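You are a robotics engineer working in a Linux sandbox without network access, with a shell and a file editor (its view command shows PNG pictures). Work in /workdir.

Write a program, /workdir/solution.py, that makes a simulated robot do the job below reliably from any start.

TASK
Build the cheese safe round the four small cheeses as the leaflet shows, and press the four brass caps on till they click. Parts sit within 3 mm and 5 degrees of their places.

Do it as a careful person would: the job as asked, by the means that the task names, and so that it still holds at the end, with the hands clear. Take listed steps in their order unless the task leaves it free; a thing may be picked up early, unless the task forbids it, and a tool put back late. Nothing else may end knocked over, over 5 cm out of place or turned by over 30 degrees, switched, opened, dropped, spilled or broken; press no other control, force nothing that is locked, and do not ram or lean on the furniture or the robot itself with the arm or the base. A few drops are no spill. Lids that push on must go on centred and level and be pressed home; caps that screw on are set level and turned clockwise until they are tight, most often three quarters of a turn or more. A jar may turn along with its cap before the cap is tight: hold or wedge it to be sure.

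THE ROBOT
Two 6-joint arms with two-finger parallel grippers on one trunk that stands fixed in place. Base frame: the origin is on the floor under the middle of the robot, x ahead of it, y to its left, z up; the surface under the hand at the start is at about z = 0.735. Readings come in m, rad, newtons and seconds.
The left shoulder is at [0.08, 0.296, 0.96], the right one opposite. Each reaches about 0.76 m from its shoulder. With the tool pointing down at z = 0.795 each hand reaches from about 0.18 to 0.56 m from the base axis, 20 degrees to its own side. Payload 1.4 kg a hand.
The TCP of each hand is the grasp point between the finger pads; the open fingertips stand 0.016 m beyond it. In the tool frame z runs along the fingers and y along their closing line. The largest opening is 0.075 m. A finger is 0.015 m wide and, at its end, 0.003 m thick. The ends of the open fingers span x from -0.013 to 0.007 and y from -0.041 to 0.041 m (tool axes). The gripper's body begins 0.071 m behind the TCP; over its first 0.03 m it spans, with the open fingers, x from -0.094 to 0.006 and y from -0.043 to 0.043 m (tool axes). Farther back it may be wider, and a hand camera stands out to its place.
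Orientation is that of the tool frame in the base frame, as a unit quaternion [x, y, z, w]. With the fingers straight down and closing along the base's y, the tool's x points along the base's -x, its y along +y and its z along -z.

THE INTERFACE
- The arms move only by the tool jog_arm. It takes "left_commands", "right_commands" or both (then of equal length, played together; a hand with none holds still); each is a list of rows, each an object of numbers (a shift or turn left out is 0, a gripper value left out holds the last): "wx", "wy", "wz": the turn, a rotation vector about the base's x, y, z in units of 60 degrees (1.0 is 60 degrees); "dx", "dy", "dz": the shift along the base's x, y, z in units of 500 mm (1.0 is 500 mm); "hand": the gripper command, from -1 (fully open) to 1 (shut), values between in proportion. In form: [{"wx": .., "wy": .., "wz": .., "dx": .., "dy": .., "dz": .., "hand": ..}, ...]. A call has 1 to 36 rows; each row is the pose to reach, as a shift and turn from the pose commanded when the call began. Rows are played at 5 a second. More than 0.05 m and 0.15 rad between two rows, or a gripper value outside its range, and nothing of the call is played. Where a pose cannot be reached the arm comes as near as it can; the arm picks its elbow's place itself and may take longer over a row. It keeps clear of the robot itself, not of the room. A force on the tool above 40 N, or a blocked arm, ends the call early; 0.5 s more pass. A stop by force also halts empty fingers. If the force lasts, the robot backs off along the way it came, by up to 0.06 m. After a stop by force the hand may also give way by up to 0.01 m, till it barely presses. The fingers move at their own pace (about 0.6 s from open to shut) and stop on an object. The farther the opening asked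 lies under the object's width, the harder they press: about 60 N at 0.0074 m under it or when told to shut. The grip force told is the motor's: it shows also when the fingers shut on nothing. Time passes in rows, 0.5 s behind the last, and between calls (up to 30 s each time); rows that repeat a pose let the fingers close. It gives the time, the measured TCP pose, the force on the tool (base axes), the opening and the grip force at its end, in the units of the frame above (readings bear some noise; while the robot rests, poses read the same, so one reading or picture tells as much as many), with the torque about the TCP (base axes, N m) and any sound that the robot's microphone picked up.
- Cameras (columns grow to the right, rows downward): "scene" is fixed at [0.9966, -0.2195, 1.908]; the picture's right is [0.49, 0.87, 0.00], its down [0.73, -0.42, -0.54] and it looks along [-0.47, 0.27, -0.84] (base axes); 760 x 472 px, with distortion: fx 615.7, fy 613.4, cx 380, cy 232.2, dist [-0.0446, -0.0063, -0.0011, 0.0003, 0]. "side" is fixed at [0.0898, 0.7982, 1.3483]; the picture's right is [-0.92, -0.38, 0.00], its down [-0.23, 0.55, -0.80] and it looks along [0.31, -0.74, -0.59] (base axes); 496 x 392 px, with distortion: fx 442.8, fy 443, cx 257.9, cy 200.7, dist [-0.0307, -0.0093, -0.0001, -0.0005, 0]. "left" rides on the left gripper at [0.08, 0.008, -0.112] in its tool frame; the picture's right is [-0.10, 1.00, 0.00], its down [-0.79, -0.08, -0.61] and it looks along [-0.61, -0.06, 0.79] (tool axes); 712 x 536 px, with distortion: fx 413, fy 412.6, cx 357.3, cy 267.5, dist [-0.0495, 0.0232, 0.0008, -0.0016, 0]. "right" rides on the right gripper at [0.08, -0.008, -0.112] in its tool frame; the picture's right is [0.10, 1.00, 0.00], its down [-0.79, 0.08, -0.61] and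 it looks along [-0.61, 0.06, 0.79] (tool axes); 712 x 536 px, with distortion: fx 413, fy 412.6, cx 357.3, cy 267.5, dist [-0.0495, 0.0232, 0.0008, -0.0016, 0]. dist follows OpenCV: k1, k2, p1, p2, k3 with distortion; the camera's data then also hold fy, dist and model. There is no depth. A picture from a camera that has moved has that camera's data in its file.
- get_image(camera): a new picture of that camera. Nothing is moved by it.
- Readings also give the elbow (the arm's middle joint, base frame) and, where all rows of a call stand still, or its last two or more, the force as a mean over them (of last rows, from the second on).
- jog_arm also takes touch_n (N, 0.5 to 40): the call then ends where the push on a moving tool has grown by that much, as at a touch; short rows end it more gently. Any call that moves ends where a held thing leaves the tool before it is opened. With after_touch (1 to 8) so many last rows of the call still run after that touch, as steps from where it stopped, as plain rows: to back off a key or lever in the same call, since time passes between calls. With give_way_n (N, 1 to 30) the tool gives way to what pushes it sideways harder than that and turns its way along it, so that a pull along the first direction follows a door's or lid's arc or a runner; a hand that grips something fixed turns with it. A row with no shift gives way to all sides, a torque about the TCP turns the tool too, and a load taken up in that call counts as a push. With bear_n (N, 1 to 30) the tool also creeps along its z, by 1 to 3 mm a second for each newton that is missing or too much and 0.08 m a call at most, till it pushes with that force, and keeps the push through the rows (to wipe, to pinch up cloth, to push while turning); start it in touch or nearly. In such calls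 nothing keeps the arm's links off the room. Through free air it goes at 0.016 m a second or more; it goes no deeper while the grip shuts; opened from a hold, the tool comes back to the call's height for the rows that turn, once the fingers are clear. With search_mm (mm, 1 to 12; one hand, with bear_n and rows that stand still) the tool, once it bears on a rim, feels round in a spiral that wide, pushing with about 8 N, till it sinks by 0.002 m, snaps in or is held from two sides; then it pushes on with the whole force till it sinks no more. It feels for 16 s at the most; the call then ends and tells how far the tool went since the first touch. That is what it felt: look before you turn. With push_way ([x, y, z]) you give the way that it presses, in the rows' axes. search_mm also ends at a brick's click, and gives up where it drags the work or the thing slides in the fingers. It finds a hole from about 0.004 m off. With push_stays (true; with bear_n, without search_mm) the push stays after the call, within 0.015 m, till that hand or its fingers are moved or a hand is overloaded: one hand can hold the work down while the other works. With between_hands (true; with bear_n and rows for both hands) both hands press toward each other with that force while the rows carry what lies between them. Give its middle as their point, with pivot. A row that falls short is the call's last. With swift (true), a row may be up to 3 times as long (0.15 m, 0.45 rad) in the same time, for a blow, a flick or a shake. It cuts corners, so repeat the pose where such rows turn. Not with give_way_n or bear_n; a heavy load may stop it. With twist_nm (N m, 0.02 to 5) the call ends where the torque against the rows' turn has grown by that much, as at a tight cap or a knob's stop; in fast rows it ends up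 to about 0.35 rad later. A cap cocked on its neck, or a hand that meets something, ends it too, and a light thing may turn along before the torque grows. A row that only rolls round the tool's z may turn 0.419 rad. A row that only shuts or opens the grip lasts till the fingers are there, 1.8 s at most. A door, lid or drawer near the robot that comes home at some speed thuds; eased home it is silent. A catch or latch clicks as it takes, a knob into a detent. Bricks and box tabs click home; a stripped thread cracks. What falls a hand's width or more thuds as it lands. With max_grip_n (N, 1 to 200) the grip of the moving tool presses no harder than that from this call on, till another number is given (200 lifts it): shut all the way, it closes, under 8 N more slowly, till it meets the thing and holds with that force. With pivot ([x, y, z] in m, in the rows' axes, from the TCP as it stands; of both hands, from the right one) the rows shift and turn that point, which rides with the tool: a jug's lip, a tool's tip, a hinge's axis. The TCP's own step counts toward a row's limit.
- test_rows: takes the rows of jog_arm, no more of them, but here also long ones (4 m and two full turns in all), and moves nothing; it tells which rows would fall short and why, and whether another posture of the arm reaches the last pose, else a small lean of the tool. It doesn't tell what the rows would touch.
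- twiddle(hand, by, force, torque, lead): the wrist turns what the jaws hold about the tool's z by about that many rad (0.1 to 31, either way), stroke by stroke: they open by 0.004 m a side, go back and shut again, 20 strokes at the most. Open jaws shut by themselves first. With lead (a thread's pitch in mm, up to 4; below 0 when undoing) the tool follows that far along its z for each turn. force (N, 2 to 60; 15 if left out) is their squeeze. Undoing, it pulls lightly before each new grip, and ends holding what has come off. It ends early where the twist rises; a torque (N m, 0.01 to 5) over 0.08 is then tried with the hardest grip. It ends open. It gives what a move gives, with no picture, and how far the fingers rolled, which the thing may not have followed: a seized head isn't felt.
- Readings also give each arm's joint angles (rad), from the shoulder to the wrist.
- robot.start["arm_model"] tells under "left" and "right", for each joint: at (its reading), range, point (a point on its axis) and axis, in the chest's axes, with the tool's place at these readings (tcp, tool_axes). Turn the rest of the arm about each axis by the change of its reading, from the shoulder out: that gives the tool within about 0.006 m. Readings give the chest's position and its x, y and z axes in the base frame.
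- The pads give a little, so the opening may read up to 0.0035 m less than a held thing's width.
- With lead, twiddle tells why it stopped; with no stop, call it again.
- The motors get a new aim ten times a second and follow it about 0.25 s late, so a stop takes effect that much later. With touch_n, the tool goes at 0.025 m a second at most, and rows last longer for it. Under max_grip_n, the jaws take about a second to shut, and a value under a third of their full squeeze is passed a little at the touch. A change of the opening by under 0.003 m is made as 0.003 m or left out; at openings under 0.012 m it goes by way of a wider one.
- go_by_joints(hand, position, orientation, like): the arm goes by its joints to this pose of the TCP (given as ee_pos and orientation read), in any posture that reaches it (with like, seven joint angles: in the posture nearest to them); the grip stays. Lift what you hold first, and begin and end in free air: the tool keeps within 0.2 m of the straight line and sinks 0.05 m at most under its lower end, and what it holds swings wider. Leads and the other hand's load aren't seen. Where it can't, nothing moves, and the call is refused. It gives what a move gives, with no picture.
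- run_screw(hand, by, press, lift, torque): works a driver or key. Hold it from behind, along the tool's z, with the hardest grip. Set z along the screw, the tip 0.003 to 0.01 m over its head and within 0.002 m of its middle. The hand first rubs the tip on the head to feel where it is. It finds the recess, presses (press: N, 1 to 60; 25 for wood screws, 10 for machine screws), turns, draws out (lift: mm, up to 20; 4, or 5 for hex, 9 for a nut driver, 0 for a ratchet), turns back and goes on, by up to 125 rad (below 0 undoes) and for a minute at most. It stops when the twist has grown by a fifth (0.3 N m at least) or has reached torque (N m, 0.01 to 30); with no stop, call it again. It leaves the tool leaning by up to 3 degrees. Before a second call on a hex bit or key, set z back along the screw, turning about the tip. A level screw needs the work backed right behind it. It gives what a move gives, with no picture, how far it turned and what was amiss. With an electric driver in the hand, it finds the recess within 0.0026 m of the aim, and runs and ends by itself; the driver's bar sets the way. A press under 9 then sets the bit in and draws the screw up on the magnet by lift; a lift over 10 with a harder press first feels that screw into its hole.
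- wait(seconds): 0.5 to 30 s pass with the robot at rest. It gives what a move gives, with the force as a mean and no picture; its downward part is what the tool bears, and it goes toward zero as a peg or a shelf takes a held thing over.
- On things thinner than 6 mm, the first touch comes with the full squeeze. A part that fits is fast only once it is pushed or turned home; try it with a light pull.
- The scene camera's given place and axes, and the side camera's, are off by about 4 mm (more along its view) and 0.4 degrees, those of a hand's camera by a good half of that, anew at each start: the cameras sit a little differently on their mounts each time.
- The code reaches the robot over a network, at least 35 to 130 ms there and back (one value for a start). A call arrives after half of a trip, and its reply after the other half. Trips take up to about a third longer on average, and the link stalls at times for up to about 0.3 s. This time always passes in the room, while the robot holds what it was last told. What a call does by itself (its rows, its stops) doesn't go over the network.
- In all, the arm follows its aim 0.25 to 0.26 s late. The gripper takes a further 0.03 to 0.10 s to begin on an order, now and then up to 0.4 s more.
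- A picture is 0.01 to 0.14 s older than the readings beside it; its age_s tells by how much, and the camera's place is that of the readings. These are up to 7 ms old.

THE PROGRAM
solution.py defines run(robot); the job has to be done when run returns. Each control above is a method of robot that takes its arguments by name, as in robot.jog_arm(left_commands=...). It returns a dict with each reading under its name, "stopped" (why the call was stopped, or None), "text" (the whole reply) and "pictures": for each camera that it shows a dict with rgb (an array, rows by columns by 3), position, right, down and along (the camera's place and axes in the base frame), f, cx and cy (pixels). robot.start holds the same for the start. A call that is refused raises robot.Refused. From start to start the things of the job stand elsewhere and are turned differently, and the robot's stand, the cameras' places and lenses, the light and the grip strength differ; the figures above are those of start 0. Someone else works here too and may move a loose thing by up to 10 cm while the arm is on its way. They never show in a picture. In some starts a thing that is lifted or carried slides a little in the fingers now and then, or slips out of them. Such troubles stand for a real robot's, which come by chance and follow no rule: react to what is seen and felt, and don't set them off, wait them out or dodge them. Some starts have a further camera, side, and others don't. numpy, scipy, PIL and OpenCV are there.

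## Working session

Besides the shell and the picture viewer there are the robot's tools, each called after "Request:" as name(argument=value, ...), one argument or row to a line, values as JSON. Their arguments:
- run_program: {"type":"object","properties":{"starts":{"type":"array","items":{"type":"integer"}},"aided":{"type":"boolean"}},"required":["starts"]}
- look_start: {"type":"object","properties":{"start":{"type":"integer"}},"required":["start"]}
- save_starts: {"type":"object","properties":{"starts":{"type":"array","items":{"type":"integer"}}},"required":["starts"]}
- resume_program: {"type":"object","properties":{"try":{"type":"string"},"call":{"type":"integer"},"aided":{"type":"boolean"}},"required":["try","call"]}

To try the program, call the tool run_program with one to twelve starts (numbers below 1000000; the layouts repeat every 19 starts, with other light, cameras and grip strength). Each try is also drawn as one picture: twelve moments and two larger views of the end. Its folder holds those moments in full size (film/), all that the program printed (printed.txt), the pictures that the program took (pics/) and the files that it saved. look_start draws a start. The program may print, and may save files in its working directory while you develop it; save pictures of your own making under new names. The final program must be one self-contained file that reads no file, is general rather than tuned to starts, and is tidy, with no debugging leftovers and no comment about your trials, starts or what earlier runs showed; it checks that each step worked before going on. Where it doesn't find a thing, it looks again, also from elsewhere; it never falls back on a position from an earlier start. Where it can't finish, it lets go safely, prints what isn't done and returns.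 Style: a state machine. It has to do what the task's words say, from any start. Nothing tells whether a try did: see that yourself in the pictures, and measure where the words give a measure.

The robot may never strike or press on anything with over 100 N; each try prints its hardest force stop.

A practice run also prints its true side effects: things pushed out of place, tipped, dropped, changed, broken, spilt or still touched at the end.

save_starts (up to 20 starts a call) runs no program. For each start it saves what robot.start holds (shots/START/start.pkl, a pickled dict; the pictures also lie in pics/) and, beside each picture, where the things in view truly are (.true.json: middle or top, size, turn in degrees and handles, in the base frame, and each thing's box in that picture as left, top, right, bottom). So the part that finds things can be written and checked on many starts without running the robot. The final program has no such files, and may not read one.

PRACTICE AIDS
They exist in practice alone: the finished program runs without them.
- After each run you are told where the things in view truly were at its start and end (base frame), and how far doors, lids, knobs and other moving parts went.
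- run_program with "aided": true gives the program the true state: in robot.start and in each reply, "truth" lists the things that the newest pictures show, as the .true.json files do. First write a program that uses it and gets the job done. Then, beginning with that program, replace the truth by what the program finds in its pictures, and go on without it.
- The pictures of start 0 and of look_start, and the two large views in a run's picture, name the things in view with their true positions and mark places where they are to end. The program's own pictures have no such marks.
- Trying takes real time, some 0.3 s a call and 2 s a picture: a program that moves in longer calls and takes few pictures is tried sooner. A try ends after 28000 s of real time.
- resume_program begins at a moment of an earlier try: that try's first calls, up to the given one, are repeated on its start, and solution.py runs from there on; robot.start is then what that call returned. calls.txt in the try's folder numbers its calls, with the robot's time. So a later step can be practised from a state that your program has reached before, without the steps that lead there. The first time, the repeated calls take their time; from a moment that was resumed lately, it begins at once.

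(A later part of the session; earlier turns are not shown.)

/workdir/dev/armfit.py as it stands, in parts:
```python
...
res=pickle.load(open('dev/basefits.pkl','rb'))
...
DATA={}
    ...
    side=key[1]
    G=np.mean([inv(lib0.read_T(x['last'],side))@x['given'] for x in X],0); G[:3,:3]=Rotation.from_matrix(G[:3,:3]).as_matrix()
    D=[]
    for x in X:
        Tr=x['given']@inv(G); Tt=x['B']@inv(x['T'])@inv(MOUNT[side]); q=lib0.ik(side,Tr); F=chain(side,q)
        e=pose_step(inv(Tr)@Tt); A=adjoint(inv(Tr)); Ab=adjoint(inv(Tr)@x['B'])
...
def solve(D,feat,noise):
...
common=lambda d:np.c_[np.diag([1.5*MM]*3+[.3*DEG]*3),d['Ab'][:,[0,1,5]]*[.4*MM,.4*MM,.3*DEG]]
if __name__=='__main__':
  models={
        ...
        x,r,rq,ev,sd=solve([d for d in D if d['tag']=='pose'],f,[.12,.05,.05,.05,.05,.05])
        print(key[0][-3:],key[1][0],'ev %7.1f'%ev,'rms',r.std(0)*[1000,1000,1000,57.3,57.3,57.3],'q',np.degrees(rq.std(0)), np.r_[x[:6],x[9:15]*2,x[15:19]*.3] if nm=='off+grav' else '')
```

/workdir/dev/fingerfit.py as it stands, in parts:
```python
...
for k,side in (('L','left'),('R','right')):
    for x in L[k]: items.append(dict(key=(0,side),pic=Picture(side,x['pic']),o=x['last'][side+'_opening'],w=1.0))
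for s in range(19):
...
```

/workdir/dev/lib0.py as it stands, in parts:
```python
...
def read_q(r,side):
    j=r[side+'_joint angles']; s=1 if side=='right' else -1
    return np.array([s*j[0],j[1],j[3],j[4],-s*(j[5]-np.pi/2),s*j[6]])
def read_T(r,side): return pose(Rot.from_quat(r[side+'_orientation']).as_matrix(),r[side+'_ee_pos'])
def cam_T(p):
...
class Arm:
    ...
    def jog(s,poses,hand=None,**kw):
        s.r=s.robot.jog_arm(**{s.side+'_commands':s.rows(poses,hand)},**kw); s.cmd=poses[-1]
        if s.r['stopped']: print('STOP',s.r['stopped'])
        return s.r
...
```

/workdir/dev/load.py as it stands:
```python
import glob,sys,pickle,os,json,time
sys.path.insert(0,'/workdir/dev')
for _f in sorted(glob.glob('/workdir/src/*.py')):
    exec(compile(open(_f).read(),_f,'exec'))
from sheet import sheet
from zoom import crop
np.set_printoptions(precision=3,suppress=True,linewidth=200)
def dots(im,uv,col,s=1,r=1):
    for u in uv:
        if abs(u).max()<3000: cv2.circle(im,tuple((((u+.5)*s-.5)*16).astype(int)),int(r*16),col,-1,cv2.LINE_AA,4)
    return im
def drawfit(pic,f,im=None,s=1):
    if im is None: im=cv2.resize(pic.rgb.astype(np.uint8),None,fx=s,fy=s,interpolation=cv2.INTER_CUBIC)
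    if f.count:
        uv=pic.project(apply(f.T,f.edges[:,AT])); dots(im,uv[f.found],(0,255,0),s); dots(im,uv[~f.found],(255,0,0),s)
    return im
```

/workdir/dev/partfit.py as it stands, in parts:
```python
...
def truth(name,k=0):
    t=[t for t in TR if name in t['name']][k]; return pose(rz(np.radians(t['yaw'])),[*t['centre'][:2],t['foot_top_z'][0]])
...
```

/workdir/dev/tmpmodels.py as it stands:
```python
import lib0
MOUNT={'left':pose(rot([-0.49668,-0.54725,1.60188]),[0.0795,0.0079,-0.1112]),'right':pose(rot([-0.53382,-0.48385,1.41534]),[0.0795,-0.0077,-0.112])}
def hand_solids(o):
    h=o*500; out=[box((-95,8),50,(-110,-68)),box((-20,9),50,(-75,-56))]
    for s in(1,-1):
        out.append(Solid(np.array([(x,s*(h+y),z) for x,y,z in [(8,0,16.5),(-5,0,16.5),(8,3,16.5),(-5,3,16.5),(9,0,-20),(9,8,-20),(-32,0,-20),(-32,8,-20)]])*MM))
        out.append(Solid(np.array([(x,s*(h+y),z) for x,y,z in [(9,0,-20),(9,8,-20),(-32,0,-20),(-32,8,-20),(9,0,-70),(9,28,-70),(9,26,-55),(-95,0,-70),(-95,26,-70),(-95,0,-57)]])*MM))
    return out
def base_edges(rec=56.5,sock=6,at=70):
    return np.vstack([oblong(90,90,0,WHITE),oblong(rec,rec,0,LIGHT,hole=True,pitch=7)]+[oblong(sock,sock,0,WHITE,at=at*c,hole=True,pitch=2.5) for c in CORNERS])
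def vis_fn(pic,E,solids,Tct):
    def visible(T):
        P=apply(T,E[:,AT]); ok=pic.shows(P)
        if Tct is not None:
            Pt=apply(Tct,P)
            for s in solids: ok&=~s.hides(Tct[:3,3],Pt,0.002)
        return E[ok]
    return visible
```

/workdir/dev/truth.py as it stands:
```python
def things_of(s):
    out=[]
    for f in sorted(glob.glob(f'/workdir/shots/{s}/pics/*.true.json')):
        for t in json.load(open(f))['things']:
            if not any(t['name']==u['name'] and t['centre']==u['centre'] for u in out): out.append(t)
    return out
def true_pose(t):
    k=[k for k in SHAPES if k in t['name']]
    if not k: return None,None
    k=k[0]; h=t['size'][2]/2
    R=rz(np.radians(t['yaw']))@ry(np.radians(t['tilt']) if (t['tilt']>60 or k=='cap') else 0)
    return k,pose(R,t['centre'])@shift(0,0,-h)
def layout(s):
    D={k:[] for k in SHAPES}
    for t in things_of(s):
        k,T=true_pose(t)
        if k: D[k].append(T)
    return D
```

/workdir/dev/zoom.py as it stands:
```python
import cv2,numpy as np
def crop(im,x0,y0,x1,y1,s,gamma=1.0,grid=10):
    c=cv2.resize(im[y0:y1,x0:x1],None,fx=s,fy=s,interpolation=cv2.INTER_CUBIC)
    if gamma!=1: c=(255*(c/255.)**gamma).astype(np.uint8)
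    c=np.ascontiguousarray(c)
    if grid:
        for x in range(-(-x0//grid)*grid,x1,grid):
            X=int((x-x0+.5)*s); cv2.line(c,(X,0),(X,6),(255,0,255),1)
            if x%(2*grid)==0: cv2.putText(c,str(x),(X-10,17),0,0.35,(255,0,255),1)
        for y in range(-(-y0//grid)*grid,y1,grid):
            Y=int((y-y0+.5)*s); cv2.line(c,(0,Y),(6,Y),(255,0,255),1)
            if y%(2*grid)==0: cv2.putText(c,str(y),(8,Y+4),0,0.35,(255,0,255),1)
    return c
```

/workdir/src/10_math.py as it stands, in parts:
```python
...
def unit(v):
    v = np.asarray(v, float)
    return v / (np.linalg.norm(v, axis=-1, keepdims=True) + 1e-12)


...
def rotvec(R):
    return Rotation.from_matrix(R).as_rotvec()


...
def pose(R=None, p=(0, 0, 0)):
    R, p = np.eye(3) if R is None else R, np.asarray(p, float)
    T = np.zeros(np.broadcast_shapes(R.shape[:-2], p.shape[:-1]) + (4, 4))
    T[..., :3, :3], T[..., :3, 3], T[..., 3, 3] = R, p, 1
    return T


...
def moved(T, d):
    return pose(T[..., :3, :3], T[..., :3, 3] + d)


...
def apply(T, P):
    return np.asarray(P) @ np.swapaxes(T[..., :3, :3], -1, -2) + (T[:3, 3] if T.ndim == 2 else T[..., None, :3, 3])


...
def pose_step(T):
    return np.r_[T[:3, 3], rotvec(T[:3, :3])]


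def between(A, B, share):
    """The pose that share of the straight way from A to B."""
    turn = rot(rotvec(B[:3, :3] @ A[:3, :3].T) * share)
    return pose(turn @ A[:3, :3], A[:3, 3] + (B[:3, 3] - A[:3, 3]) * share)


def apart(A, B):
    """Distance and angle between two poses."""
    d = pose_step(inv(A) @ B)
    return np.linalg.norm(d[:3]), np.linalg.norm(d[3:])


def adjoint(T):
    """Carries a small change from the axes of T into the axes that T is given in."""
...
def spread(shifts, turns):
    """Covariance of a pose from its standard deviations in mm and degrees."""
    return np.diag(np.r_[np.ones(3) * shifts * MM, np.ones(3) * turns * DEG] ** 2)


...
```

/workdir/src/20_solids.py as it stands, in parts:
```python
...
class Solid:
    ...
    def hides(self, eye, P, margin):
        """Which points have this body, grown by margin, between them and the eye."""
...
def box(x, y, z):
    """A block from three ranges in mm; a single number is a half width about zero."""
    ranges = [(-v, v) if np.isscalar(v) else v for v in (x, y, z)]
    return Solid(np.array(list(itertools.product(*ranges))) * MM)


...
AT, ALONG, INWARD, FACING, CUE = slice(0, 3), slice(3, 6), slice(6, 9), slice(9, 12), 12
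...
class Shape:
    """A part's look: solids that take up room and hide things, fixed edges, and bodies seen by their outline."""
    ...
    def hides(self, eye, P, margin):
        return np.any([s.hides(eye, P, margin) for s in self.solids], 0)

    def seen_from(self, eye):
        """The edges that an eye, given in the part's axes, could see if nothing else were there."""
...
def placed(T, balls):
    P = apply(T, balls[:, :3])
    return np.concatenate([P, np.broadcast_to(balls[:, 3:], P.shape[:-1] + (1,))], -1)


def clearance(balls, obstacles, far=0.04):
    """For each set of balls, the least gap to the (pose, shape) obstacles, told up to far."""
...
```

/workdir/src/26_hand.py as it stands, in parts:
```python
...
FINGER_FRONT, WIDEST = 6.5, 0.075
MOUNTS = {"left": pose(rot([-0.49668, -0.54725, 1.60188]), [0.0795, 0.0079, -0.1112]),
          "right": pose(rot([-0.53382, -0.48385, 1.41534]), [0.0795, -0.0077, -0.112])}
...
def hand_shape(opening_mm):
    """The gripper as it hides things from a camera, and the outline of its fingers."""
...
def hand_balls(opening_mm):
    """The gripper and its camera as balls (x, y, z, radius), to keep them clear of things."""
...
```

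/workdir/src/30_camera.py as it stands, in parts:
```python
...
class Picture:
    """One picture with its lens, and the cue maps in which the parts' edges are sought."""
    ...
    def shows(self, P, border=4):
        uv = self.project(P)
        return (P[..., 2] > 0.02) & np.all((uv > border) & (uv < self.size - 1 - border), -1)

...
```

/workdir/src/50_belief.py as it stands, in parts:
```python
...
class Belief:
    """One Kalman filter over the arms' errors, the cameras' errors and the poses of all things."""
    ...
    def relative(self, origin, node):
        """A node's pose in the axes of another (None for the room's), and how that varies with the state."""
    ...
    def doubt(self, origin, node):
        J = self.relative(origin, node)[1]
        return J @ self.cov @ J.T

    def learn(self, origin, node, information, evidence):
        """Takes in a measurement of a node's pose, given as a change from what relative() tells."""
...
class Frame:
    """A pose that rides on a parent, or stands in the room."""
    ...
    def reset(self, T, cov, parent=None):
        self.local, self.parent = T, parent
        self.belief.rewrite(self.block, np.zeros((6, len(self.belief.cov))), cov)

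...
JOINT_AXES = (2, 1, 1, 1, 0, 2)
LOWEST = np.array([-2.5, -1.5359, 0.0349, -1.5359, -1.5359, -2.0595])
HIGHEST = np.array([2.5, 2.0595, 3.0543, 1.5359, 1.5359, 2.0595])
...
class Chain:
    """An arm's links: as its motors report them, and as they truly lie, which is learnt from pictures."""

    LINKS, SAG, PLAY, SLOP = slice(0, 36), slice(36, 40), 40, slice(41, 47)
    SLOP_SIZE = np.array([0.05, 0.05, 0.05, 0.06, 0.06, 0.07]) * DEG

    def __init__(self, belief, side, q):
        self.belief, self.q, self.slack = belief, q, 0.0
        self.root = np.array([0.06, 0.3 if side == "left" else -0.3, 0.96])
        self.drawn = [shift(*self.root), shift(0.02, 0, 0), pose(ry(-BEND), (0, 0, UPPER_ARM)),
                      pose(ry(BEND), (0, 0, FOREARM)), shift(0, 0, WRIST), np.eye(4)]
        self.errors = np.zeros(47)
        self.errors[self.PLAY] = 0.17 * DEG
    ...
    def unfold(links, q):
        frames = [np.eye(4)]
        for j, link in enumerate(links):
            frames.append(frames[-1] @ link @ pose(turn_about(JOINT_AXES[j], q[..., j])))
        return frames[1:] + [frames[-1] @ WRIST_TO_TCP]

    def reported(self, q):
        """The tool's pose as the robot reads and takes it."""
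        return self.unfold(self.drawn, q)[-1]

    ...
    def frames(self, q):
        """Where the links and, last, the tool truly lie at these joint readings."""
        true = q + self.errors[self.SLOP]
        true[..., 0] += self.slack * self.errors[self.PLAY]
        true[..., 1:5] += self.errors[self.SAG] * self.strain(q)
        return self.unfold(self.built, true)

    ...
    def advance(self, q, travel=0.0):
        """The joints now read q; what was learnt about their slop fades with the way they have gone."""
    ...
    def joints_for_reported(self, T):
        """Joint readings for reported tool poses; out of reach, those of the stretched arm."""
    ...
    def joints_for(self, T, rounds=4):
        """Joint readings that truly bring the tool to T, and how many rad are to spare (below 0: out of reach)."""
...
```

```bash
cd /workdir; cat > dev/t.py <<'E'
src=open('/workdir/dev/armfit.py').read().split("if __name__")[0]
for nm,rep in (('given',"x['given']@inv(G)"),('ee',"lib0.read_T(x['last'],side)"),('jnt',"lib0.fk(side,lib0.read_q(x['last'],side))")):
    exec(src.replace("Tr=x['given']@inv(G)","Tr="+rep))
    print(nm)
    for key,D in DATA.items():
        D=[d for d in D if d['tag']=='pose']
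        for i,d in enumerate(D): d['dir']=np.sign(d['q'][0]-D[i-1]['q'][0]) if i else 0
        f=lambda d:np.hstack([common(d)]+[d['A']@adjoint(f)@np.diag([1.5*MM]*3+[.2*DEG]*3) for f in d['F'][:6]]+[d['Jq']*2*DEG,d['Jq'][:,1:5]*d['tau'][1:5]*.3*DEG,d['Jq'][:,:1]*d['dir']*.2*DEG])
        x,r,rq,ev,sd=solve(D,f,[.05,.05,.05,.05,.05,.05])
        print('  ',key[0][-3:],key[1][0],len(D),'ev %7.1f'%ev,'rms',r.std(0)*[1000,1000,1000,57.3,57.3,57.3],'q',np.degrees(rq.std(0)),'play %.2f'%(x[-1]*.2))
print([ (x['tag']) for x in list(res.values())[0]]); print(open('runs/005_start0/calls.txt').read()[:700])
E
python dev/t.py
```

```text
given
   rt0 l 22 ev  -151.0 rms [  0.57   0.71   0.53   0.11   0.11   0.09] q [  0.16   0.15   0.23   0.16   0.15   0.17] play -0.16
   rt0 r 22 ev  -126.9 rms [  0.43   0.57   0.34   0.13   0.16   0.05] q [  0.06   0.28   0.47   0.33   0.16   0.10] play -0.16
   rt1 l 22 ev   -94.1 rms [  0.49   0.33   0.55   0.11   0.12   0.06] q [  0.10   0.12   0.20   0.17   0.15   0.08] play -0.13
   rt1 r 22 ev  -244.7 rms [  1.28   1.25   0.85   0.17   0.27   0.11] q [  0.32   0.34   0.50   0.43   0.30   0.39] play -0.18
   t10 l 22 ev  -113.4 rms [  0.64   0.79   0.63   0.10   0.10   0.06] q [  0.17   0.20   0.34   0.26   0.13   0.15] play -0.13
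   t10 r 22 ev  -123.5 rms [  1.00   0.41   0.75   0.11   0.24   0.09] q [  0.26   0.15   0.20   0.24   0.25   0.34] play -0.12
ee
   rt0 l 22 ev  -153.0 rms [  0.57   0.66   0.49   0.11   0.10   0.10] q [  0.15   0.15   0.25   0.18   0.15   0.17] play -0.16
   rt0 r 22 ev  -133.4 rms [  0.43   0.55   0.38   0.14   0.17   0.07] q [  0.08   0.29   0.48   0.34   0.17   0.10] play -0.17
   rt1 l 22 ev   -96.7 rms [  0.50   0.37   0.57   0.10   0.12   0.07] q [  0.10   0.13   0.21   0.17   0.14   0.08] play -0.12
   rt1 r 22 ev  -258.5 rms [  1.29   1.25   0.92   0.17   0.26   0.12] q [  0.31   0.32   0.47   0.41   0.29   0.40] play -0.17
   t10 l 22 ev  -127.3 rms [  0.72   0.84   0.67   0.12   0.10   0.08] q [  0.18   0.19   0.35   0.26   0.14   0.17] play -0.12
   t10 r 22 ev  -134.0 rms [  0.90   0.38   0.72   0.13   0.25   0.11] q [  0.24   0.17   0.20   0.26   0.25   0.36] play -0.10
jnt
   rt0 l 22 ev  -157.4 rms [  0.57   0.76   0.55   0.13   0.11   0.10] q [  0.16   0.17   0.24   0.16   0.16   0.17] play -0.15
   rt0 r 22 ev  -129.6 rms [  0.52   0.56   0.34   0.13   0.16   0.07] q [  0.08   0.27   0.43   0.31   0.16   0.09] play -0.17
   rt1 l 22 ev  -103.9 rms [  0.54   0.42   0.58   0.13   0.13   0.08] q [  0.11   0.13   0.21   0.18   0.16   0.09] play -0.10
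   rt1 r 22 ev  -246.1 rms [  1.22   1.22   0.98   0.16   0.26   0.12] q [  0.31   0.32   0.49   0.42   0.29   0.38] play -0.17
   t10 l 22 ev  -124.0 rms [  0.68   0.83   0.59   0.11   0.11   0.08] q [  0.18   0.20   0.36   0.28   0.15   0.17] play -0.11
   t10 r 22 ev  -138.1 rms [  0.97   0.44   0.72   0.13   0.25   0.12] q [  0.25   0.17   0.19   0.23   0.26   0.33] play -0.09
['pose', 'pose', 'pose', 'pose', 'pose', 'pose', 'back', 'back', 'back', 'back', 'back', 'back', 'pose', 'pose', 'pose', 'pose', 'pose', 'pose', 'back', 'back', 'back', 'back', 'back', 'back', 'pose', 'pose', 'pose', 'pose', 'pose', 'pose', 'back', 'back', 'back', 'back', 'back', 'back', 'pose', 'pose', 'pose', 'pose']
1 0.8 s go_by_joints
2 1.6 s go_by_joints
3 5.3 s jog_arm
4 11.9 s jog_arm
5 17.1 s jog_arm
6 22.9 s jog_arm
7 23.0 s get_image
8 30.8 s jog_arm
9 32.0 s jog_arm
10 32.0 s get_image
11 35.8 s jog_arm
12 35.9 s get_image
13 41.1 s jog_arm
14 41.2 s get_image
15 45.2 s jog_arm
16 45.3 s get_image
17 53.0 s jog_arm
18 53.8 s jog_arm
19 53.9 s get_image
20 55.3 s jog_arm
21 55.4 s get_image
22 56.8 s jog_arm
23 56.8 s get_image
24 58.2 s jog_arm
25 58.3 s get_image
26 59.7 s jog_arm
27 59.8 s get_image
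28 61.1 s jog_arm
29 61.2 s get_image
30 62.6 s jog_arm
31 62.7 s get_image
32 66.9 s jog_arm
33 67.0 s get_image
34 70.2 s jog_arm
35 70.2 s get_image
36 73.9 s jog_arm
37 73.9 s get_image
38 80.
```

```bash
cd /workdir; sed -i 's/SLOP_SIZE = np.array(\[0.05, 0.05, 0.05, 0.06, 0.06, 0.07\])/SLOP_SIZE = np.array([0.07, 0.07, 0.09, 0.1, 0.1, 0.1])/' src/50_belief.py
cat > src/60_arm.py <<'E'


# ---------------------------------------------------------------- moving an arm

class Trouble(Exception):
    """A step did not go as it should."""


DOWN = np.diag([-1.0, 1.0, -1.0])


def tool_pose(p, head=0.0, tilt=0.0):
    """The tool at p, its back towards the heading head, and its fingers tilted that way from straight down."""
    return pose(rz(head) @ ry(-tilt) @ DOWN, p)


class Arm(Chain):
    def __init__(self, cell, side):
        self.cell, self.side, self.held = cell, side, None
        self.signs = np.array([1, 1, 1, 1, 1, 1]) if side == "right" else np.array([-1, 1, 1, 1, -1, -1])
        super().__init__(cell.belief, side, self.joint_reading(cell.robot.start))
        self.read(cell.robot.start)
        self.aim, self.aim_known = self.reported(self.q), False

    def joint_reading(self, reply):
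        return (np.array(reply[self.side + "_joint angles"])[[0, 1, 3, 4, 5, 6]] - [0, 0, 0, 0, np.pi / 2, 0]) * self.signs

    def read(self, reply, travel=0.0):
        """Takes in a reply; joint angles and tool pose are noisy each in its way, so both are used."""
        q = self.joint_reading(reply)
        F = self.unfold(self.drawn, q)
        told = pose(Rotation.from_quat(reply[self.side + "_orientation"]).as_matrix(), reply[self.side + "_ee_pos"])
        J = np.array([adjoint(inv(F[-1]) @ F[j])[:, 3 + JOINT_AXES[j]] for j in range(6)]).T
        noise = spread(0.15, 0.045) / (0.04 * DEG) ** 2
        self.advance(q + J.T @ np.linalg.solve(J @ J.T + noise, pose_step(inv(F[-1]) @ told)), travel)
        self.opening, self.squeeze = reply[self.side + "_opening"], reply[self.side + "_grasp_force"]
        self.force = np.array(reply.get(self.side + "_mean force") or reply[self.side + "_wrist_force"])

    def play(self, aims, opening=None, **options):
        """Sends reported tool poses as rows. Returns why the call was stopped, if it was."""
        for first in range(0, len(aims), 36):
            part = aims[first:first + 36]
            steps = [np.r_[(T[:3, 3] - self.aim[:3, 3]) / 0.5, rotvec(T[:3, :3] @ self.aim[:3, :3].T) / (60 * DEG)] for T in part]
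            rows = [dict(zip(("dx", "dy", "dz", "wx", "wy", "wz"), map(float, s))) for s in steps]
            for row in rows if opening is not None else ():
                row["hand"] = float(np.clip(1 - 2 * opening / WIDEST, -1, 1))
            reply = self.cell.robot.jog_arm(**{self.side + "_commands": rows}, **options)
            self.cell.take(reply)
            self.aim = part[-1]
            if reply["stopped"] or "bear_n" in options or "give_way_n" in options:
                self.aim, self.aim_known = self.reported(self.q), False
            if reply["stopped"]:
                return reply["stopped"]
        return None

    def set_aim(self):
        """In free air: makes the commanded pose a known one again."""
        T = self.reported(self.q)
        self.cell.take(self.cell.robot.go_by_joints(hand=self.side, position=T[:3, 3].tolist(),
                                                    orientation=Rotation.from_matrix(T[:3, :3]).as_quat().tolist()))
        self.aim, self.aim_known = T, True

    def grip(self, opening, force=200):
        self.play([self.aim] * 2, opening, max_grip_n=force)

    # -- room to move

    def balls(self, F, opening, held=True):
        """Hand, arm and load as balls, for link frames F."""
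        parts = [placed(F[-1], hand_balls(round(opening / MM))), self.limb_balls(F)]
        if held and self.held:
            parts.append(placed(F[-1] @ self.held.local, self.held.shape.balls))
        return np.concatenate(parts, -2)

    @staticmethod
    def limb_balls(F):
        spots = [(1, 0.13, 0.05), (1, 0.2, 0.05), (2, 0, 0.058), (2, 0.06, 0.046), (2, 0.12, 0.044), (2, 0.18, 0.044),
                 (3, 0, 0.046), (3, 0.04, 0.044), (4, 0, 0.044)]
        return np.concatenate([placed(F[k], np.array([[0, 0, z, r]])) for k, z, r in spots], -2)

    def bulk(self, F):
        """A few large balls round the arm, to keep the two arms apart."""
        hand = np.array([(0, 0, -5, 30), (-25, 0, -40, 45), (-44, 30, -70, 52), (-44, -30, -70, 52), (-44, 0, -130, 42),
                         (30, 0, -118, 25), (80, 0, -114, 28)]) * MM
        parts = [placed(F[-1], hand), self.limb_balls(F)]
        if self.held:
            parts.append(placed(F[-1] @ self.held.local, self.held.shape.balls[::9] + (0, 0, 0, 0.01)))
        return np.concatenate(parts, -2)

    def room(self, q, opening=None, held=True, ignore=(), far=0.04):
        """The least gap to everything else, for each row of joint readings."""
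        F = self.frames(q)
        balls = self.balls(F, self.opening if opening is None else opening, held)
        gap = clearance(balls, self.cell.obstacles(ignore), far)
        gap = np.minimum(gap, (balls[..., 2] - balls[..., 3]).min(1) - TABLE)
        if self.other not in ignore:
            mine, others = self.bulk(F), self.other.bulk(self.other.frames(self.other.q))
            apart_by = np.linalg.norm(mine[:, :, None, :3] - others[:, :3], axis=-1) - mine[..., 3:] - others[:, 3]
            gap = np.minimum(gap, apart_by.min((1, 2)))
        return np.minimum(gap, self.room_to_self(F))

    def room_to_self(self, F):
        """Keeps the hand off the trunk, the shelf and its own upper arm."""
        hand = self.bulk(F)[:, :7]
        trunk = hand[..., 0] - hand[..., 3] - 0.125
        shoulder = np.linalg.norm(hand[..., :3] - self.root, axis=-1) - hand[..., 3] - 0.08
        return np.minimum(trunk, shoulder).min(1)

    # -- paths

    def stride(self, a, b):
        """About how far the hand goes between two postures."""
        return (np.abs(a - b) * [0.5, 0.5, 0.4, 0.25, 0.2, 0.12]).sum(-1)

    def path_to(self, goal, margin=0.022):
        """Corners of a path in joint space that keeps the margin, or nearly as much as its ends have."""
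        ends = np.array([self.q, goal])
        spots, gaps = self.frames(ends)[-1][:, :3, 3], self.room(ends)

        def free(q):
            away = np.linalg.norm(self.frames(q)[-1][:, None, :3, 3] - spots, axis=-1)
            return self.room(q) > np.minimum((gaps - 0.002 + 0.25 * np.maximum(away - 0.01, 0)).min(1), margin)

        def joined(a, b):
            line = np.linspace(a, b, int(self.stride(a, b) / 0.015) + 3)[1:-1]
            return free(line[len(line) // 8::max(1, len(line) // 4)]).all() and free(line).all()

        if joined(*ends):
            return [goal]
        rng, trees = self.cell.rng, ([[self.q]], [[goal]])
        for width in (0.15, 0.25, 0.35, 0.5, 0.5, 0.7):
            share = rng.uniform(-0.1, 1.1, (150, 1))
            via = self.q + share * (goal - self.q) + rng.normal(size=(150, 6)) * width * [0.6, 1, 1, 1, 0.6, 0.6]
            via = np.clip(via, np.maximum(LOWEST + 0.08, [-9, -9, 0.45, -9, -1.3, -9]), np.minimum(HIGHEST - 0.08, [9, 9, 9, 9, 1.3, 9]))
            via = via[free(via)]
            for q in via[np.argsort(self.stride(via, self.q) + self.stride(via, goal))][:25]:
                ways = []
                for tree in trees:
                    near = [tree[0]] + sorted(tree[1:], key=lambda way: self.stride(way[-1], q))[:2]
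                    ways.append(next((way for way in near if joined(way[-1], q)), None))
                    if ways[-1]:
                        tree.append(ways[-1] + [q])
                if all(ways):
                    return ways[0][1:] + [q] + ways[1][::-1]
        raise Trouble("no free path")

    def travel(self, goal):
        """Goes round everything to a posture."""
        if not self.aim_known and self.room(self.q[None])[0] > 0.012:
            self.set_aim()
        start, aims = self.joints_for_reported(self.aim), []
        for corner in self.path_to(goal):
            T = self.reported(np.linspace(start, corner, 12))
            steps = np.array([apart(A, B) for A, B in zip(T, T[1:])]).max(0) * 11
            rows = int(1.35 * max(steps[0] / 0.044, steps[1] / 0.135, np.abs(corner - start).max() / 0.17)) + 2
            t = np.linspace(0, 1, rows + 1)[1:, None]
            aims += list(self.reported(start + (corner - start) * (0.3 * t + 0.7 * t * t * (3 - 2 * t))))
            start = corner
        stopped = self.play(aims)
        if stopped:
            raise Trouble("stopped on the way: " + stopped)

    def line(self, T, step=0.015, **options):
        """Takes the tool straight to a true pose."""
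        q = self.joints_for(T)[0]
        goal = self.reported(q)
        way, turn = apart(self.aim, goal)
        rows = int(max(way / step, turn / 0.06)) + 1
        return self.play([between(self.aim, goal, k / rows) for k in range(1, rows + 1)], **options)
E
cat > src/70_cell.py <<'E'


# ---------------------------------------------------------------- the table as the robot knows it

class Thing(Frame):
    def __init__(self, belief, kind):
        super().__init__(belief, np.eye(4), spread(1, 1))
        self.kind, self.shape, self.known, self.home = kind, SHAPES[kind], False, False


class Cell:
    """The robot, its cameras and the things before it."""

    def __init__(self, robot):
        self.robot, self.belief, self.rng = robot, Belief(), np.random.default_rng(0)
        self.arms = {side: Arm(self, side) for side in SIDES}
        self.left, self.right = self.arms.values()
        self.left.other, self.right.other = self.right, self.left
        self.cameras, self.things = {}, []
        for name, data in robot.start["pictures"].items():
            if name in SIDES:
                self.cameras[name] = Frame(self.belief, MOUNTS[name], spread(np.array([1.3, 1.3, 3]), 0.22), self.arms[name])
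            else:
                self.cameras[name] = Frame(self.belief, Picture(name, data).given, spread(np.array([4, 4, 8]), 0.4))

    def take(self, reply):
        self.reply = reply
        for arm in self.arms.values():
            arm.read(reply)

    def known(self, *kinds):
        return [t for t in self.things if t.known and (not kinds or t.kind in kinds)]

    def obstacles(self, ignore=()):
        return [(t.T, t.shape) for t in self.known() if t not in ignore and not isinstance(t.parent, Arm)]

    def snap(self, camera):
        return Picture(camera, self.robot.get_image(camera=camera)["pictures"][camera])

    def blockers(self, but=None):
        """All that may hide a thing from a camera: (pose, shape) pairs."""
        found = [(t.T, t.shape) for t in self.known() if t is not but]
        for arm in self.arms.values():
            F = arm.frames(arm.q)
            found += [(F[-1], hand_shape(round(arm.opening / MM)))] + [(F[k], shape) for k, shape in LIMBS]
        return found

    def sight(self, picture, camera_pose, shape, blockers):
        """A function that tells which edges of a shape the picture shows, at a pose in the camera's axes."""
        others = [(inv(T) @ camera_pose, other) for T, other in blockers]

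        def visible(T):
            E = shape.seen_from(inv(T)[:3, 3])
            P = apply(T, E[:, AT])
            shown = picture.shows(P)
            return E[shown][~hidden(others, P[shown])]
        return visible

    def see_fingers(self, picture):
        """Learns from the fingers' outline how a hand's camera sits on it."""
        arm, camera = self.arms[picture.camera], self.cameras[picture.camera]
        edges = hand_shape(round(arm.opening / MM, 1)).edges
        fit = Fit(picture, lambda T: edges, inv(camera.local), self.belief.doubt(camera, arm), self.rng)
        if fit.share > 0.6:
            self.belief.learn(camera, arm, fit.information * 0.5, fit.evidence * 0.5)
        return fit

    def match(self, picture, thing, extra=0):
        camera = self.cameras[picture.camera]
        visible = self.sight(picture, camera.T, thing.shape, self.blockers(thing))
        return Fit(picture, visible, self.belief.relative(camera, thing)[0], self.belief.doubt(camera, thing) + extra, self.rng)

    def see(self, picture, thing):
        """Learns what the picture shows of a thing. True: seen; False: not where it should be; None: out of sight."""
        fit = self.match(picture, thing)
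        if fit.count < 14:
            return None
        if fit.share < 0.5 or fit.surprise > 40:
            return False
        self.belief.learn(self.cameras[picture.camera], thing, fit.information, fit.evidence)
        return True
E
python - <<'E'
s=open('/workdir/src/26_hand.py').read()
s+='''

LIMBS = [(1, Shape([box(45, 45, (-40, 310))])), (2, Shape([box(42, 42, (-45, 290))])), (3, Shape([box(38, 38, (-30, 110))])),
         (5, Shape([box(32, 32, (-20, 70))]))]
'''
open('/workdir/src/26_hand.py','w').write(s)
s=open('/workdir/src/20_solids.py').read()
s+='''

def hidden(blockers, P, margin=1.5 * MM):
    """Which points, given in a camera's axes, lie behind a blocker; each comes with the camera's pose in its axes."""
    out = np.zeros(len(P), bool)
    rays, ranges = unit(P), np.linalg.norm(P, axis=1)
    for T, shape in blockers:
        middle = apply(inv(T), shape.middle)
        nearest = rays * np.clip(rays @ middle, 0, ranges)[:, None]
        near = ~out & (np.linalg.norm(nearest - middle, axis=1) < shape.radius + margin)
        if near.any():
            short = P[near] - rays[near] * 2.5 * margin
            out[near] = shape.hides(T[:3, 3], apply(T, short), margin if shape.hides(T[:3, 3], T[None, :3, 3], margin)[0] == 0 else 0)
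    return out
'''
open('/workdir/src/20_solids.py','w').write(s)
E
cat > dev/rig.py <<'E'
# development rig: loads the sources, adds logging and truth helpers
exec(open('/workdir/dev/load.py').read()); exec(open('/workdir/dev/truth.py').read())
U=np.array([1e3]*3+[1/DEG]*3)
np.set_printoptions(precision=2,suppress=True,linewidth=220)
_log=open('log.txt','w')
def log(*a): print(*a,file=_log,flush=True)
def seed_from_truth(cell):
    for t in cell.robot.start['truth']:
        k,T=true_pose(t)
        if k:
            th=Thing(cell.belief,k); tilt=0.05 if k in('base','roof','rack') else 1.0 if t['tilt']==0 else 12
            th.reset(T,spread(np.array([.5,.5,.3]),np.array([tilt,tilt,.01 if k in('cheese','cap') else .5]))); th.known=True; cell.things.append(th)
_n=[0]
def look(cell,cam,things,tag='',save=True):
    pic=cell.snap(cam); im=cv2.resize(pic.rgb.astype(np.uint8),None,fx=1.5,fy=1.5,interpolation=cv2.INTER_CUBIC); out=[]
    for t in things:
        f=cell.match(pic,t); c=cell.cameras[cam]
        if f.count>=14:
            d=pose_step(inv(cell.belief.relative(c,t)[0])@f.T)*U
            out.append('%s n%d s%.2f x%.0f d%s'%(t.kind,f.count,f.share,f.surprise,d)); drawfit(pic,f,im,1.5)
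            if f.share>.5 and f.surprise<60: cell.belief.learn(c,t,f.information,f.evidence)
    _n[0]+=1; log('look',_n[0],cam,tag,*['\n    '+o for o in out])
    if save: cv2.imwrite('look%03d.jpg'%_n[0],im[:,:,::-1])
    return pic
E
cat > solution.py <<'E'
exec(open('/workdir/dev/rig.py').read())
def run(robot):
    cell=Cell(robot); seed_from_truth(cell); L,R=cell.left,cell.right
    for s in SIDES:
        f=cell.see_fingers(Picture(s,robot.start['pictures'][s])); log('fingers',f.share,f.surprise)
    base=cell.known('base')[0]
    R.travel(R.joints_for(tool_pose([0.25,-0.4,0.99],-.3))[0])
    for p,h,t in (([.48,.13,.95],0,0),([.42,.2,.9],-.7,.3),([.45,.05,.9],.3,.2)):
        L.travel(L.joints_for(tool_pose(p,h,t))[0]); look(cell,'left',cell.known('base','rack','roof','cheese','panel','post'))
    log('offsets',np.degrees(L.errors[np.arange(6)*6+3+JOINT_AXES]))
    # stops and commanded pose
    T=tool_pose(apply(base.T,[0,0,.023+.016+.02]),0,0); L.travel(L.joints_for(moved(T,UP*.05))[0]); L.grip(0); L.line(T)
    def rep(tag):
        log(tag,'aim-read',pose_step(inv(T0)@L.reported(L.q))*U,'true z',L.T[2,3],'F',L.force,'\n'+'\n'.join(l for l in cell.reply['text'].split('\n') if not l.startswith(('right','chest','left_')))) 
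    T0=L.aim; rep('start')
    L.play([moved(T0,-UP*.004*k) for k in range(1,11)],touch_n=8); rep('touch')
    L.play([L.aim]*3); rep('hold')
    L.play([moved(L.aim,UP*.01*k) for k in (1,2,2,2)]); rep('up20')
    L.play([L.aim]*15,bear_n=10); rep('bear')
    L.play([L.aim]*3); rep('hold')
    L.play([moved(L.aim,UP*.01*k) for k in (1,2,2,2)]); rep('up20')
    L.set_aim(); rep('sync')
    A=L.aim
    for k in range(12): L.play([moved(A,-UP*.004*(k+1))]*3); log('press',k,(L.reported(L.q)[:3,3]-L.aim[:3,3])*1e3,L.T[2,3],L.force,cell.reply['stopped'])
    L.play([moved(L.aim,UP*.02*k) for k in (1,2,3,3)]); rep('up')
E
cat > dev/t.py <<'E'
class Fake:
    start=__import__('pickle').load(open('/workdir/shots/0/start.pkl','rb'))
exec(open('/workdir/dev/rig.py').read())
Fake.start['truth']=things_of(0); cell=Cell(Fake); seed_from_truth(cell); L=cell.left
t=time.time(); print(L.path_to(L.joints_for(tool_pose([.48,.13,.95]))[0]),time.time()-t, L.T, L.room(L.q[None]))
for s in SIDES:
    pic=Picture(s,Fake.start['pictures'][s]); f=cell.see_fingers(pic); print(f.share,f.surprise)
    for th in cell.things:
        t=time.time(); f=cell.match(pic,th); print(th.kind,f.count,round(f.share,2),round(f.surprise),round(time.time()-t,2),end=' | ')
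E
cd /tmp && python /workdir/dev/t.py
```

```text
[array([-0.35,  1.12,  0.24,  1.78,  0.  , -0.35])] 0.011924266815185547 [[-1.   -0.    0.01  0.32]
 [-0.    1.   -0.01  0.23]
 [-0.01 -0.01 -1.    0.96]
 [ 0.    0.    0.    1.  ]] [0.04]
0.851063829787234 1.3650904598994675
base 232 0.97 4 0.16 | post 81 0.04 2 0.02 | post 0 0.0 0 0.01 | post 0 0.0 0 0.01 | post 30 0.83 2 0.03 | rack 196 0.44 11 0.07 | cheese 0 0.0 0 0.0 | cheese 20 1.0 1 0.02 | cheese 63 0.97 2 0.04 | cheese 50 0.76 27 0.04 | panel 94 0.8 4 0.05 | panel 108 0.85 6 0.06 | panel 101 0.72 4 0.06 | panel 76 0.26 7 0.03 | roof 44 0.64 2 0.03 | cap 0 0.0 0 0.02 | 0.9893617021276596 2.1789209858433036
base 209 0.95 3 0.15 | post 0 0.0 0 0.0 | post 41 0.8 2 0.04 | post 44 0.8 4 0.07 | post 0 0.0 0 0.01 | rack 298 0.3 7 0.09 | cheese 27 0.59 4 0.02 | cheese 63 0.9 2 0.04 | cheese 62 0.92 1 0.04 | cheese 60 0.95 1 0.04 | panel 0 0.0 0 0.0 | panel 0 0.0 0 0.0 | panel 0 0.0 0 0.0 | panel 31 0.97 3 0.02 | roof 165 0.94 3 0.09 | cap 0 0.0 0 0.0 | 
```

```bash
cd /workdir; sed -i 's/((\[.48,.13,.95\],0,0),(\[.42,.2,.9\],-.7,.3),(\[.45,.05,.9\],.3,.2))/(([.48,.13,.9],0,0.2),([.42,.2,.9],-.7,.3),([.45,.07,.88],.2,.2))/' solution.py
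```

```text
(no output)
```

Request:
run_program(
  starts=[0],
  aided=true,
)

```text
start 0: the program ran to its end; ended at 46 s after 32 calls; force stops 0; side effects: none; picture: runs/009_start0/film.png
truly, at the start (base frame, m): marble base middle [0.436, 0.126, 0.749], turned -87.0 degrees; grooved post middle [0.52, 0.434, 0.815], turned -74.0 degrees; grooved post middle [0.534, 0.384, 0.815], turned -74.0 degrees; grooved post middle [0.549, 0.334, 0.815], turned -74.0 degrees; grooved post middle [0.563, 0.285, 0.815], turned -74.0 degrees; slatted rack middle [0.519, -0.046, 0.759], turned 92.0 degrees; small round cheese middle [0.248, 0.254, 0.753], turned -24.0 degrees; small round cheese middle [0.248, 0.171, 0.752], turned 14.0 degrees; small round cheese middle [0.29, 0.104, 0.756], turned 52.0 degrees; small round cheese middle [0.279, 0.021, 0.756], turned 78.0 degrees; mesh panel middle [0.283, 0.387, 0.794], turned -90.0 degrees; mesh panel middle [0.333, 0.387, 0.794], turned -90.0 degrees; mesh panel middle [0.383, 0.387, 0.794], turned -90.0 degrees; mesh panel middle [0.433, 0.387, 0.794], turned -90.0 degrees; green roof middle [0.335, -0.116, 0.759], turned -97.0 degrees; brass acorn cap middle [0.529, -0.157, 0.744], turned 120.0 degrees
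truly, at the end (base frame, m): marble base middle [0.436, 0.126, 0.749], turned -87.0 degrees; grooved post middle [0.52, 0.434, 0.815], turned -74.0 degrees; grooved post middle [0.534, 0.384, 0.815], turned -74.0 degrees; grooved post middle [0.549, 0.334, 0.815], turned -74.0 degrees; grooved post middle [0.563, 0.285, 0.815], turned -74.0 degrees; slatted rack middle [0.519, -0.046, 0.759], turned 92.0 degrees; small round cheese middle [0.248, 0.254, 0.753], turned -24.0 degrees; small round cheese middle [0.248, 0.171, 0.752], turned 14.0 degrees; small round cheese middle [0.29, 0.104, 0.756], turned 52.0 degrees; small round cheese middle [0.279, 0.021, 0.756], turned 78.0 degrees; mesh panel middle [0.283, 0.387, 0.794], turned -90.0 degrees; mesh panel middle [0.333, 0.387, 0.794], turned -90.0 degrees; mesh panel middle [0.383, 0.387, 0.794], turned -90.0 degrees; mesh panel middle [0.433, 0.387, 0.794], turned -90.0 degrees; green roof middle [0.335, -0.116, 0.759], turned -97.0 degrees; brass acorn cap middle [0.529, -0.157, 0.744], turned 120.0 degrees
```

```bash
cd /workdir; cut -c1-330 runs/009_start0/log.txt
```

```text
fingers 0.851063829787234 1.3650904598994675
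fingers 0.9893617021276596 2.1761301095720884
look 1 left  
    base n139 s0.99 x5 d[ 2.64  2.98  0.02  1.35 -1.02 -4.15] 
    post n85 s0.88 x4 d[ 0.99  2.03  0.59 -0.46 -0.95 -0.33] 
    post n149 s0.94 x3 d[ 0.36  1.05 -0.47 -0.06 -0.21  0.27] 
    rack n295 s0.64 x2 d[-0.12 -0.77  1.   -0.21  0.18  0.12]
look 2 left  
    base n242 s0.94 x2 d[ 1.8   2.52  3.91  0.28 -0.19 -0.08] 
    post n16 s0.94 x5 d[ 0.82 -0.2  -0.13  0.48  0.23  0.14] 
    post n120 s0.86 x2 d[ 0.26 -0.32  0.27 -0.08 -0.01  0.18] 
    rack n151 s0.82 x0 d[-0.02 -0.04  0.19 -0.03  0.02  0.01] 
    cheese n28 s0.71 x2 d[ 0.58  0.45 -0.36 -0.18  0.5  -0.07] 
    cheese n14 s0.71 x3 d[-0.55  0.36  0.54 -0.11 -0.43  0.  ] 
    roof n108 s0.56 x7 d[ 0.7  -0.05  1.13 -0.01 -0.11  0.14]
look 3 left  
    base n159 s1.00 x6 d[ 2.75 -0.35  0.33  0.03 -0.3   0.  ] 
    post n57 s0.86 x2 d[-0.28 -0.38  0.31  0.1   0.05  0.13] 
    post n108 s0.98 x1 d[-0.05  0.21 -0.08 -0.03  0.04  0.04] 
    rack n343 s0.73 x2 d[-0.29  0.04  0.17 -0.03  0.05 -0.01]
offsets [ 0.82  0.86  0.19  1.64 -1.14 -3.29]
start aim-read [-0.21 -2.55 -3.43  0.14 -0.28  0.06] true z 0.7969845478129962 F [ 0.1 -0.2  0.5] 
clock: 18.4
left joints allow a turn about the tool's z of: [2.443, -1.745]
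touch aim-read [ 1.94 -0.41 21.99  0.14  0.07  0.04] true z 0.771433092406401 F [-3.5  2.5  2. ] 
clock: 21.2
left joints allow a turn about the tool's z of: [2.443, -1.745]
stopped in row 10 (left hand): the force on the tool changed by as much as was asked; the commanded pose now lies on the row's line, as far along as the tool got
hold aim-read [ 1.49 -0.32 21.83  0.12 -0.06  0.07] true z 0.7715996379957939 F [ 0.21 -0.1   0.06] 
clock: 22.4
left joints allow a turn about the tool's z of: [2.443, -1.745]
up20 aim-read [ 2.83  0.4   8.01 -0.01  0.41 -0.04] true z 0.7854472731780058 F [ 0.11  0.09 -1.64] 
clock: 23.7
left joints allow a turn about the tool's z of: [2.443, -1.745]
bear aim-read [-0.98 -1.1  23.43  0.28 -0.4   0.07] true z 0.7700793272522126 F [-1.37  0.76  6.33] 
clock: 27.3
left joints allow a turn about the tool's z of: [2.443, -1.745]
hold aim-read [-0.92 -1.08 23.32  0.26 -0.37  0.07] true z 0.7701862625523839 F [-2.06  1.13  8.98] 
clock: 28.5
left joints allow a turn about the tool's z of: [2.443, -1.745]
up20 aim-read [-0.81 -0.96 21.75  0.26 -0.37  0.06] true z 0.7717553402321095 F [ 0.16 -0.18  0.04] 
clock: 29.9
left joints allow a turn about the tool's z of: [2.443, -1.745]
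sync aim-read [-0.76 -1.08 21.61  0.26 -0.36  0.07] true z 0.7718935269132062 F [ 0.7  0.3 -0.6] 
clock: 30.7
press 0 [ 0.21 -0.23  3.81] 0.7715577340772 [-0.44 -0.32  2.24] None
press 1 [ 0.1  -0.49  7.52] 0.7712635344726173 [ 0.21 -0.14  4.46] None
press 2 [ 0.15 -0.51 11.2 ] 0.7709441324623476 [-1.4  0.5  5. ] None
press 3 [ 0.13 -0.58 15.06] 0.7708053195430193 [-0.85  0.52  6.85] None
press 4 [ 0.2  -0.38 18.69] 0.7704394172101627 [-1.34  0.44  8.23] None
press 5 [ 0.13 -0.54 22.37] 0.7701129011736318 [-1.72  0.67  9.52] None
press 6 [ 0.17 -0.32 26.15] 0.7698986638860372 [-1.51  1.11 11.66] None
press 7 [ 0.07  0.09 29.51] 0.769258708837602 [-2.95  1.51 12.72] None
press 8 [-0.11 -0.55 33.38] 0.7691305101869848 [-3.38  2.09 14.42] None
press 9 [-0.05 -0.26 37.23] 0.7689841217908988 [-4.    2.13 15.68] None
press 10 [-0.13 -0.59 40.84] 0.7685900802824812 [-4.32  2.36 16.83] None
press 11 [-0.25 -0.49 44.51] 0.7682656625225455 [-4.54  2.75 18.61] None
up aim-read [ 3.81 -0.13 17.21  0.17  0.78  0.14] true z 0.7762740418573523 F [ 0.9  0.  -1.2] 
clock: 46.3
left joints allow a turn about the tool's z of: [2.443, -1.745]
```

```bash
cd /workdir; cat > solution.py <<'E'
exec(open('/workdir/dev/rig.py').read())
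def run(robot):
    cell=Cell(robot); seed_from_truth(cell); L,R=cell.left,cell.right; rng=np.random.default_rng(3); D=[]
    R.travel(R.joints_for(tool_pose([0.25,-0.4,0.99],-.3))[0])
    pt=np.array([0,0,.06])
    def go(qs,tag):
        L.play(list(L.reported(np.array(qs)))); D.append(dict(tag=tag,cmd=qs[-1],q=L.q.copy(),want=want,r=dict(cell.reply)))
        return (apply(L.reported(L.q),pt)-apply(L.reported(want),pt))*1e3
    for T in (tool_pose([.46,.1,.87],0,.15),tool_pose([.36,.15,.9],-.2,0),tool_pose([.52,.05,.93],-.6,.7)):
        q0=L.joints_for(T)[0]; L.travel(q0)
        for trial in range(3):
            for name in ('int','dith','short','ff'):
                want=q0+rng.normal(size=6)*.5*DEG; out=[]; cmd=want.copy(); 
                for k in range(4):
                    if name=='int':
                        if k: cmd=cmd+(want-L.q)*.8
                        e=go([cmd]*2,name)
                    if name=='dith':
                        if k: cmd=cmd+(want-L.q)*.4
                        e=go([cmd+a*DEG*np.array([.6,1.2,-1.2,1,1,1]) for a in(.6,-.55,.5,-.45,.4,-.35,.3,-.25,.2,-.15,0)],name)
                    if name=='short':
                        if k: cmd=cmd+(want-L.q)*.4
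                        e=go([cmd+a*DEG*np.array([.6,1.2,-1.2,1,1,1]) for a in(.6,-.5,.4,-.3,.2,0)],name)
                    if name=='ff':
                        d=want-L.q; cmd=np.where(abs(d)>.1*DEG,want+np.sign(d)*np.array([.15,.4,.2,.2,.2,.2])*DEG,L.q)
                        e=go([cmd]*2,name)
                    out.append(e)
                log(name,*out)
    pickle.dump(D,open('D.pkl','wb'))
E
```

```text
(no output)
```

Request:
run_program(
  starts=[0,1],
  aided=true,
)

```text
start 0: the program ran to its end; ended at 248 s after 150 calls; force stops 0; side effects: none; picture: runs/010_start0/film.png
truly, at the start (base frame, m): marble base middle [0.436, 0.126, 0.749], turned -87.0 degrees; grooved post middle [0.52, 0.434, 0.815], turned -74.0 degrees; grooved post middle [0.534, 0.384, 0.815], turned -74.0 degrees; grooved post middle [0.549, 0.334, 0.815], turned -74.0 degrees; grooved post middle [0.563, 0.285, 0.815], turned -74.0 degrees; slatted rack middle [0.519, -0.046, 0.759], turned 92.0 degrees; small round cheese middle [0.248, 0.254, 0.753], turned -24.0 degrees; small round cheese middle [0.248, 0.171, 0.752], turned 14.0 degrees; small round cheese middle [0.29, 0.104, 0.756], turned 52.0 degrees; small round cheese middle [0.279, 0.021, 0.756], turned 78.0 degrees; mesh panel middle [0.283, 0.387, 0.794], turned -90.0 degrees; mesh panel middle [0.333, 0.387, 0.794], turned -90.0 degrees; mesh panel middle [0.383, 0.387, 0.794], turned -90.0 degrees; mesh panel middle [0.433, 0.387, 0.794], turned -90.0 degrees; green roof middle [0.335, -0.116, 0.759], turned -97.0 degrees; brass acorn cap middle [0.529, -0.157, 0.744], turned 120.0 degrees
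truly, at the end (base frame, m): marble base middle [0.436, 0.126, 0.749], turned -87.0 degrees; grooved post middle [0.52, 0.434, 0.815], turned -74.0 degrees; grooved post middle [0.534, 0.384, 0.815], turned -74.0 degrees; grooved post middle [0.549, 0.334, 0.815], turned -74.0 degrees; grooved post middle [0.563, 0.285, 0.815], turned -74.0 degrees; slatted rack middle [0.519, -0.046, 0.759], turned 92.0 degrees; small round cheese middle [0.248, 0.254, 0.753], turned -24.0 degrees; small round cheese middle [0.248, 0.171, 0.752], turned 14.0 degrees; small round cheese middle [0.29, 0.104, 0.756], turned 52.0 degrees; small round cheese middle [0.279, 0.021, 0.756], turned 78.0 degrees; mesh panel middle [0.283, 0.387, 0.794], turned -90.0 degrees; mesh panel middle [0.333, 0.387, 0.794], turned -90.0 degrees; mesh panel middle [0.383, 0.387, 0.794], turned -90.0 degrees; mesh panel middle [0.433, 0.387, 0.794], turned -90.0 degrees; green roof middle [0.335, -0.116, 0.759], turned -97.0 degrees; brass acorn cap middle [0.529, -0.157, 0.744], turned 120.0 degrees

start 1: the program ran to its end; ended at 248 s after 150 calls; force stops 0; side effects: none; picture: runs/010_start1/film.png
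truly, at the start (base frame, m): marble base middle [0.435, 0.042, 0.749], turned -91.0 degrees; grooved post middle [0.526, 0.342, 0.815], turned -91.0 degrees; grooved post middle [0.525, 0.29, 0.815], turned -91.0 degrees; grooved post middle [0.524, 0.238, 0.815], turned -91.0 degrees; grooved post middle [0.523, 0.186, 0.815], turned -91.0 degrees; slatted rack middle [0.505, -0.149, 0.759], turned -95.0 degrees; small round cheese middle [0.283, 0.152, 0.756], turned 168.0 degrees; small round cheese middle [0.264, 0.089, 0.756], turned -21.0 degrees; small round cheese middle [0.262, 0.019, 0.756], turned 49.0 degrees; small round cheese middle [0.261, -0.051, 0.756], turned 119.0 degrees; mesh panel middle [0.299, 0.28, 0.794], turned -91.0 degrees; mesh panel middle [0.348, 0.279, 0.794], turned -91.0 degrees; mesh panel middle [0.398, 0.277, 0.794], turned -91.0 degrees; mesh panel middle [0.448, 0.276, 0.794], turned -91.0 degrees; green roof middle [0.325, -0.205, 0.759], turned -92.0 degrees; brass acorn cap middle [0.58, -0.053, 0.744], turned 95.0 degrees
truly, at the end (base frame, m): marble base middle [0.435, 0.042, 0.749], turned -91.0 degrees; grooved post middle [0.526, 0.342, 0.815], turned -91.0 degrees; grooved post middle [0.525, 0.29, 0.815], turned -91.0 degrees; grooved post middle [0.524, 0.238, 0.815], turned -91.0 degrees; grooved post middle [0.523, 0.186, 0.815], turned -91.0 degrees; slatted rack middle [0.505, -0.149, 0.759], turned -95.0 degrees; small round cheese middle [0.283, 0.152, 0.756], turned 168.0 degrees; small round cheese middle [0.264, 0.089, 0.756], turned -21.0 degrees; small round cheese middle [0.262, 0.019, 0.756], turned 49.0 degrees; small round cheese middle [0.261, -0.051, 0.756], turned 119.0 degrees; mesh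 panel middle [0.299, 0.28, 0.794], turned -91.0 degrees; mesh panel middle [0.348, 0.279, 0.794], turned -91.0 degrees; mesh panel middle [0.398, 0.277, 0.794], turned -91.0 degrees; mesh panel middle [0.448, 0.276, 0.794], turned -91.0 degrees; green roof middle [0.325, -0.205, 0.759], turned -92.0 degrees; brass acorn cap middle [0.58, -0.053, 0.744], turned 95.0 degrees
```

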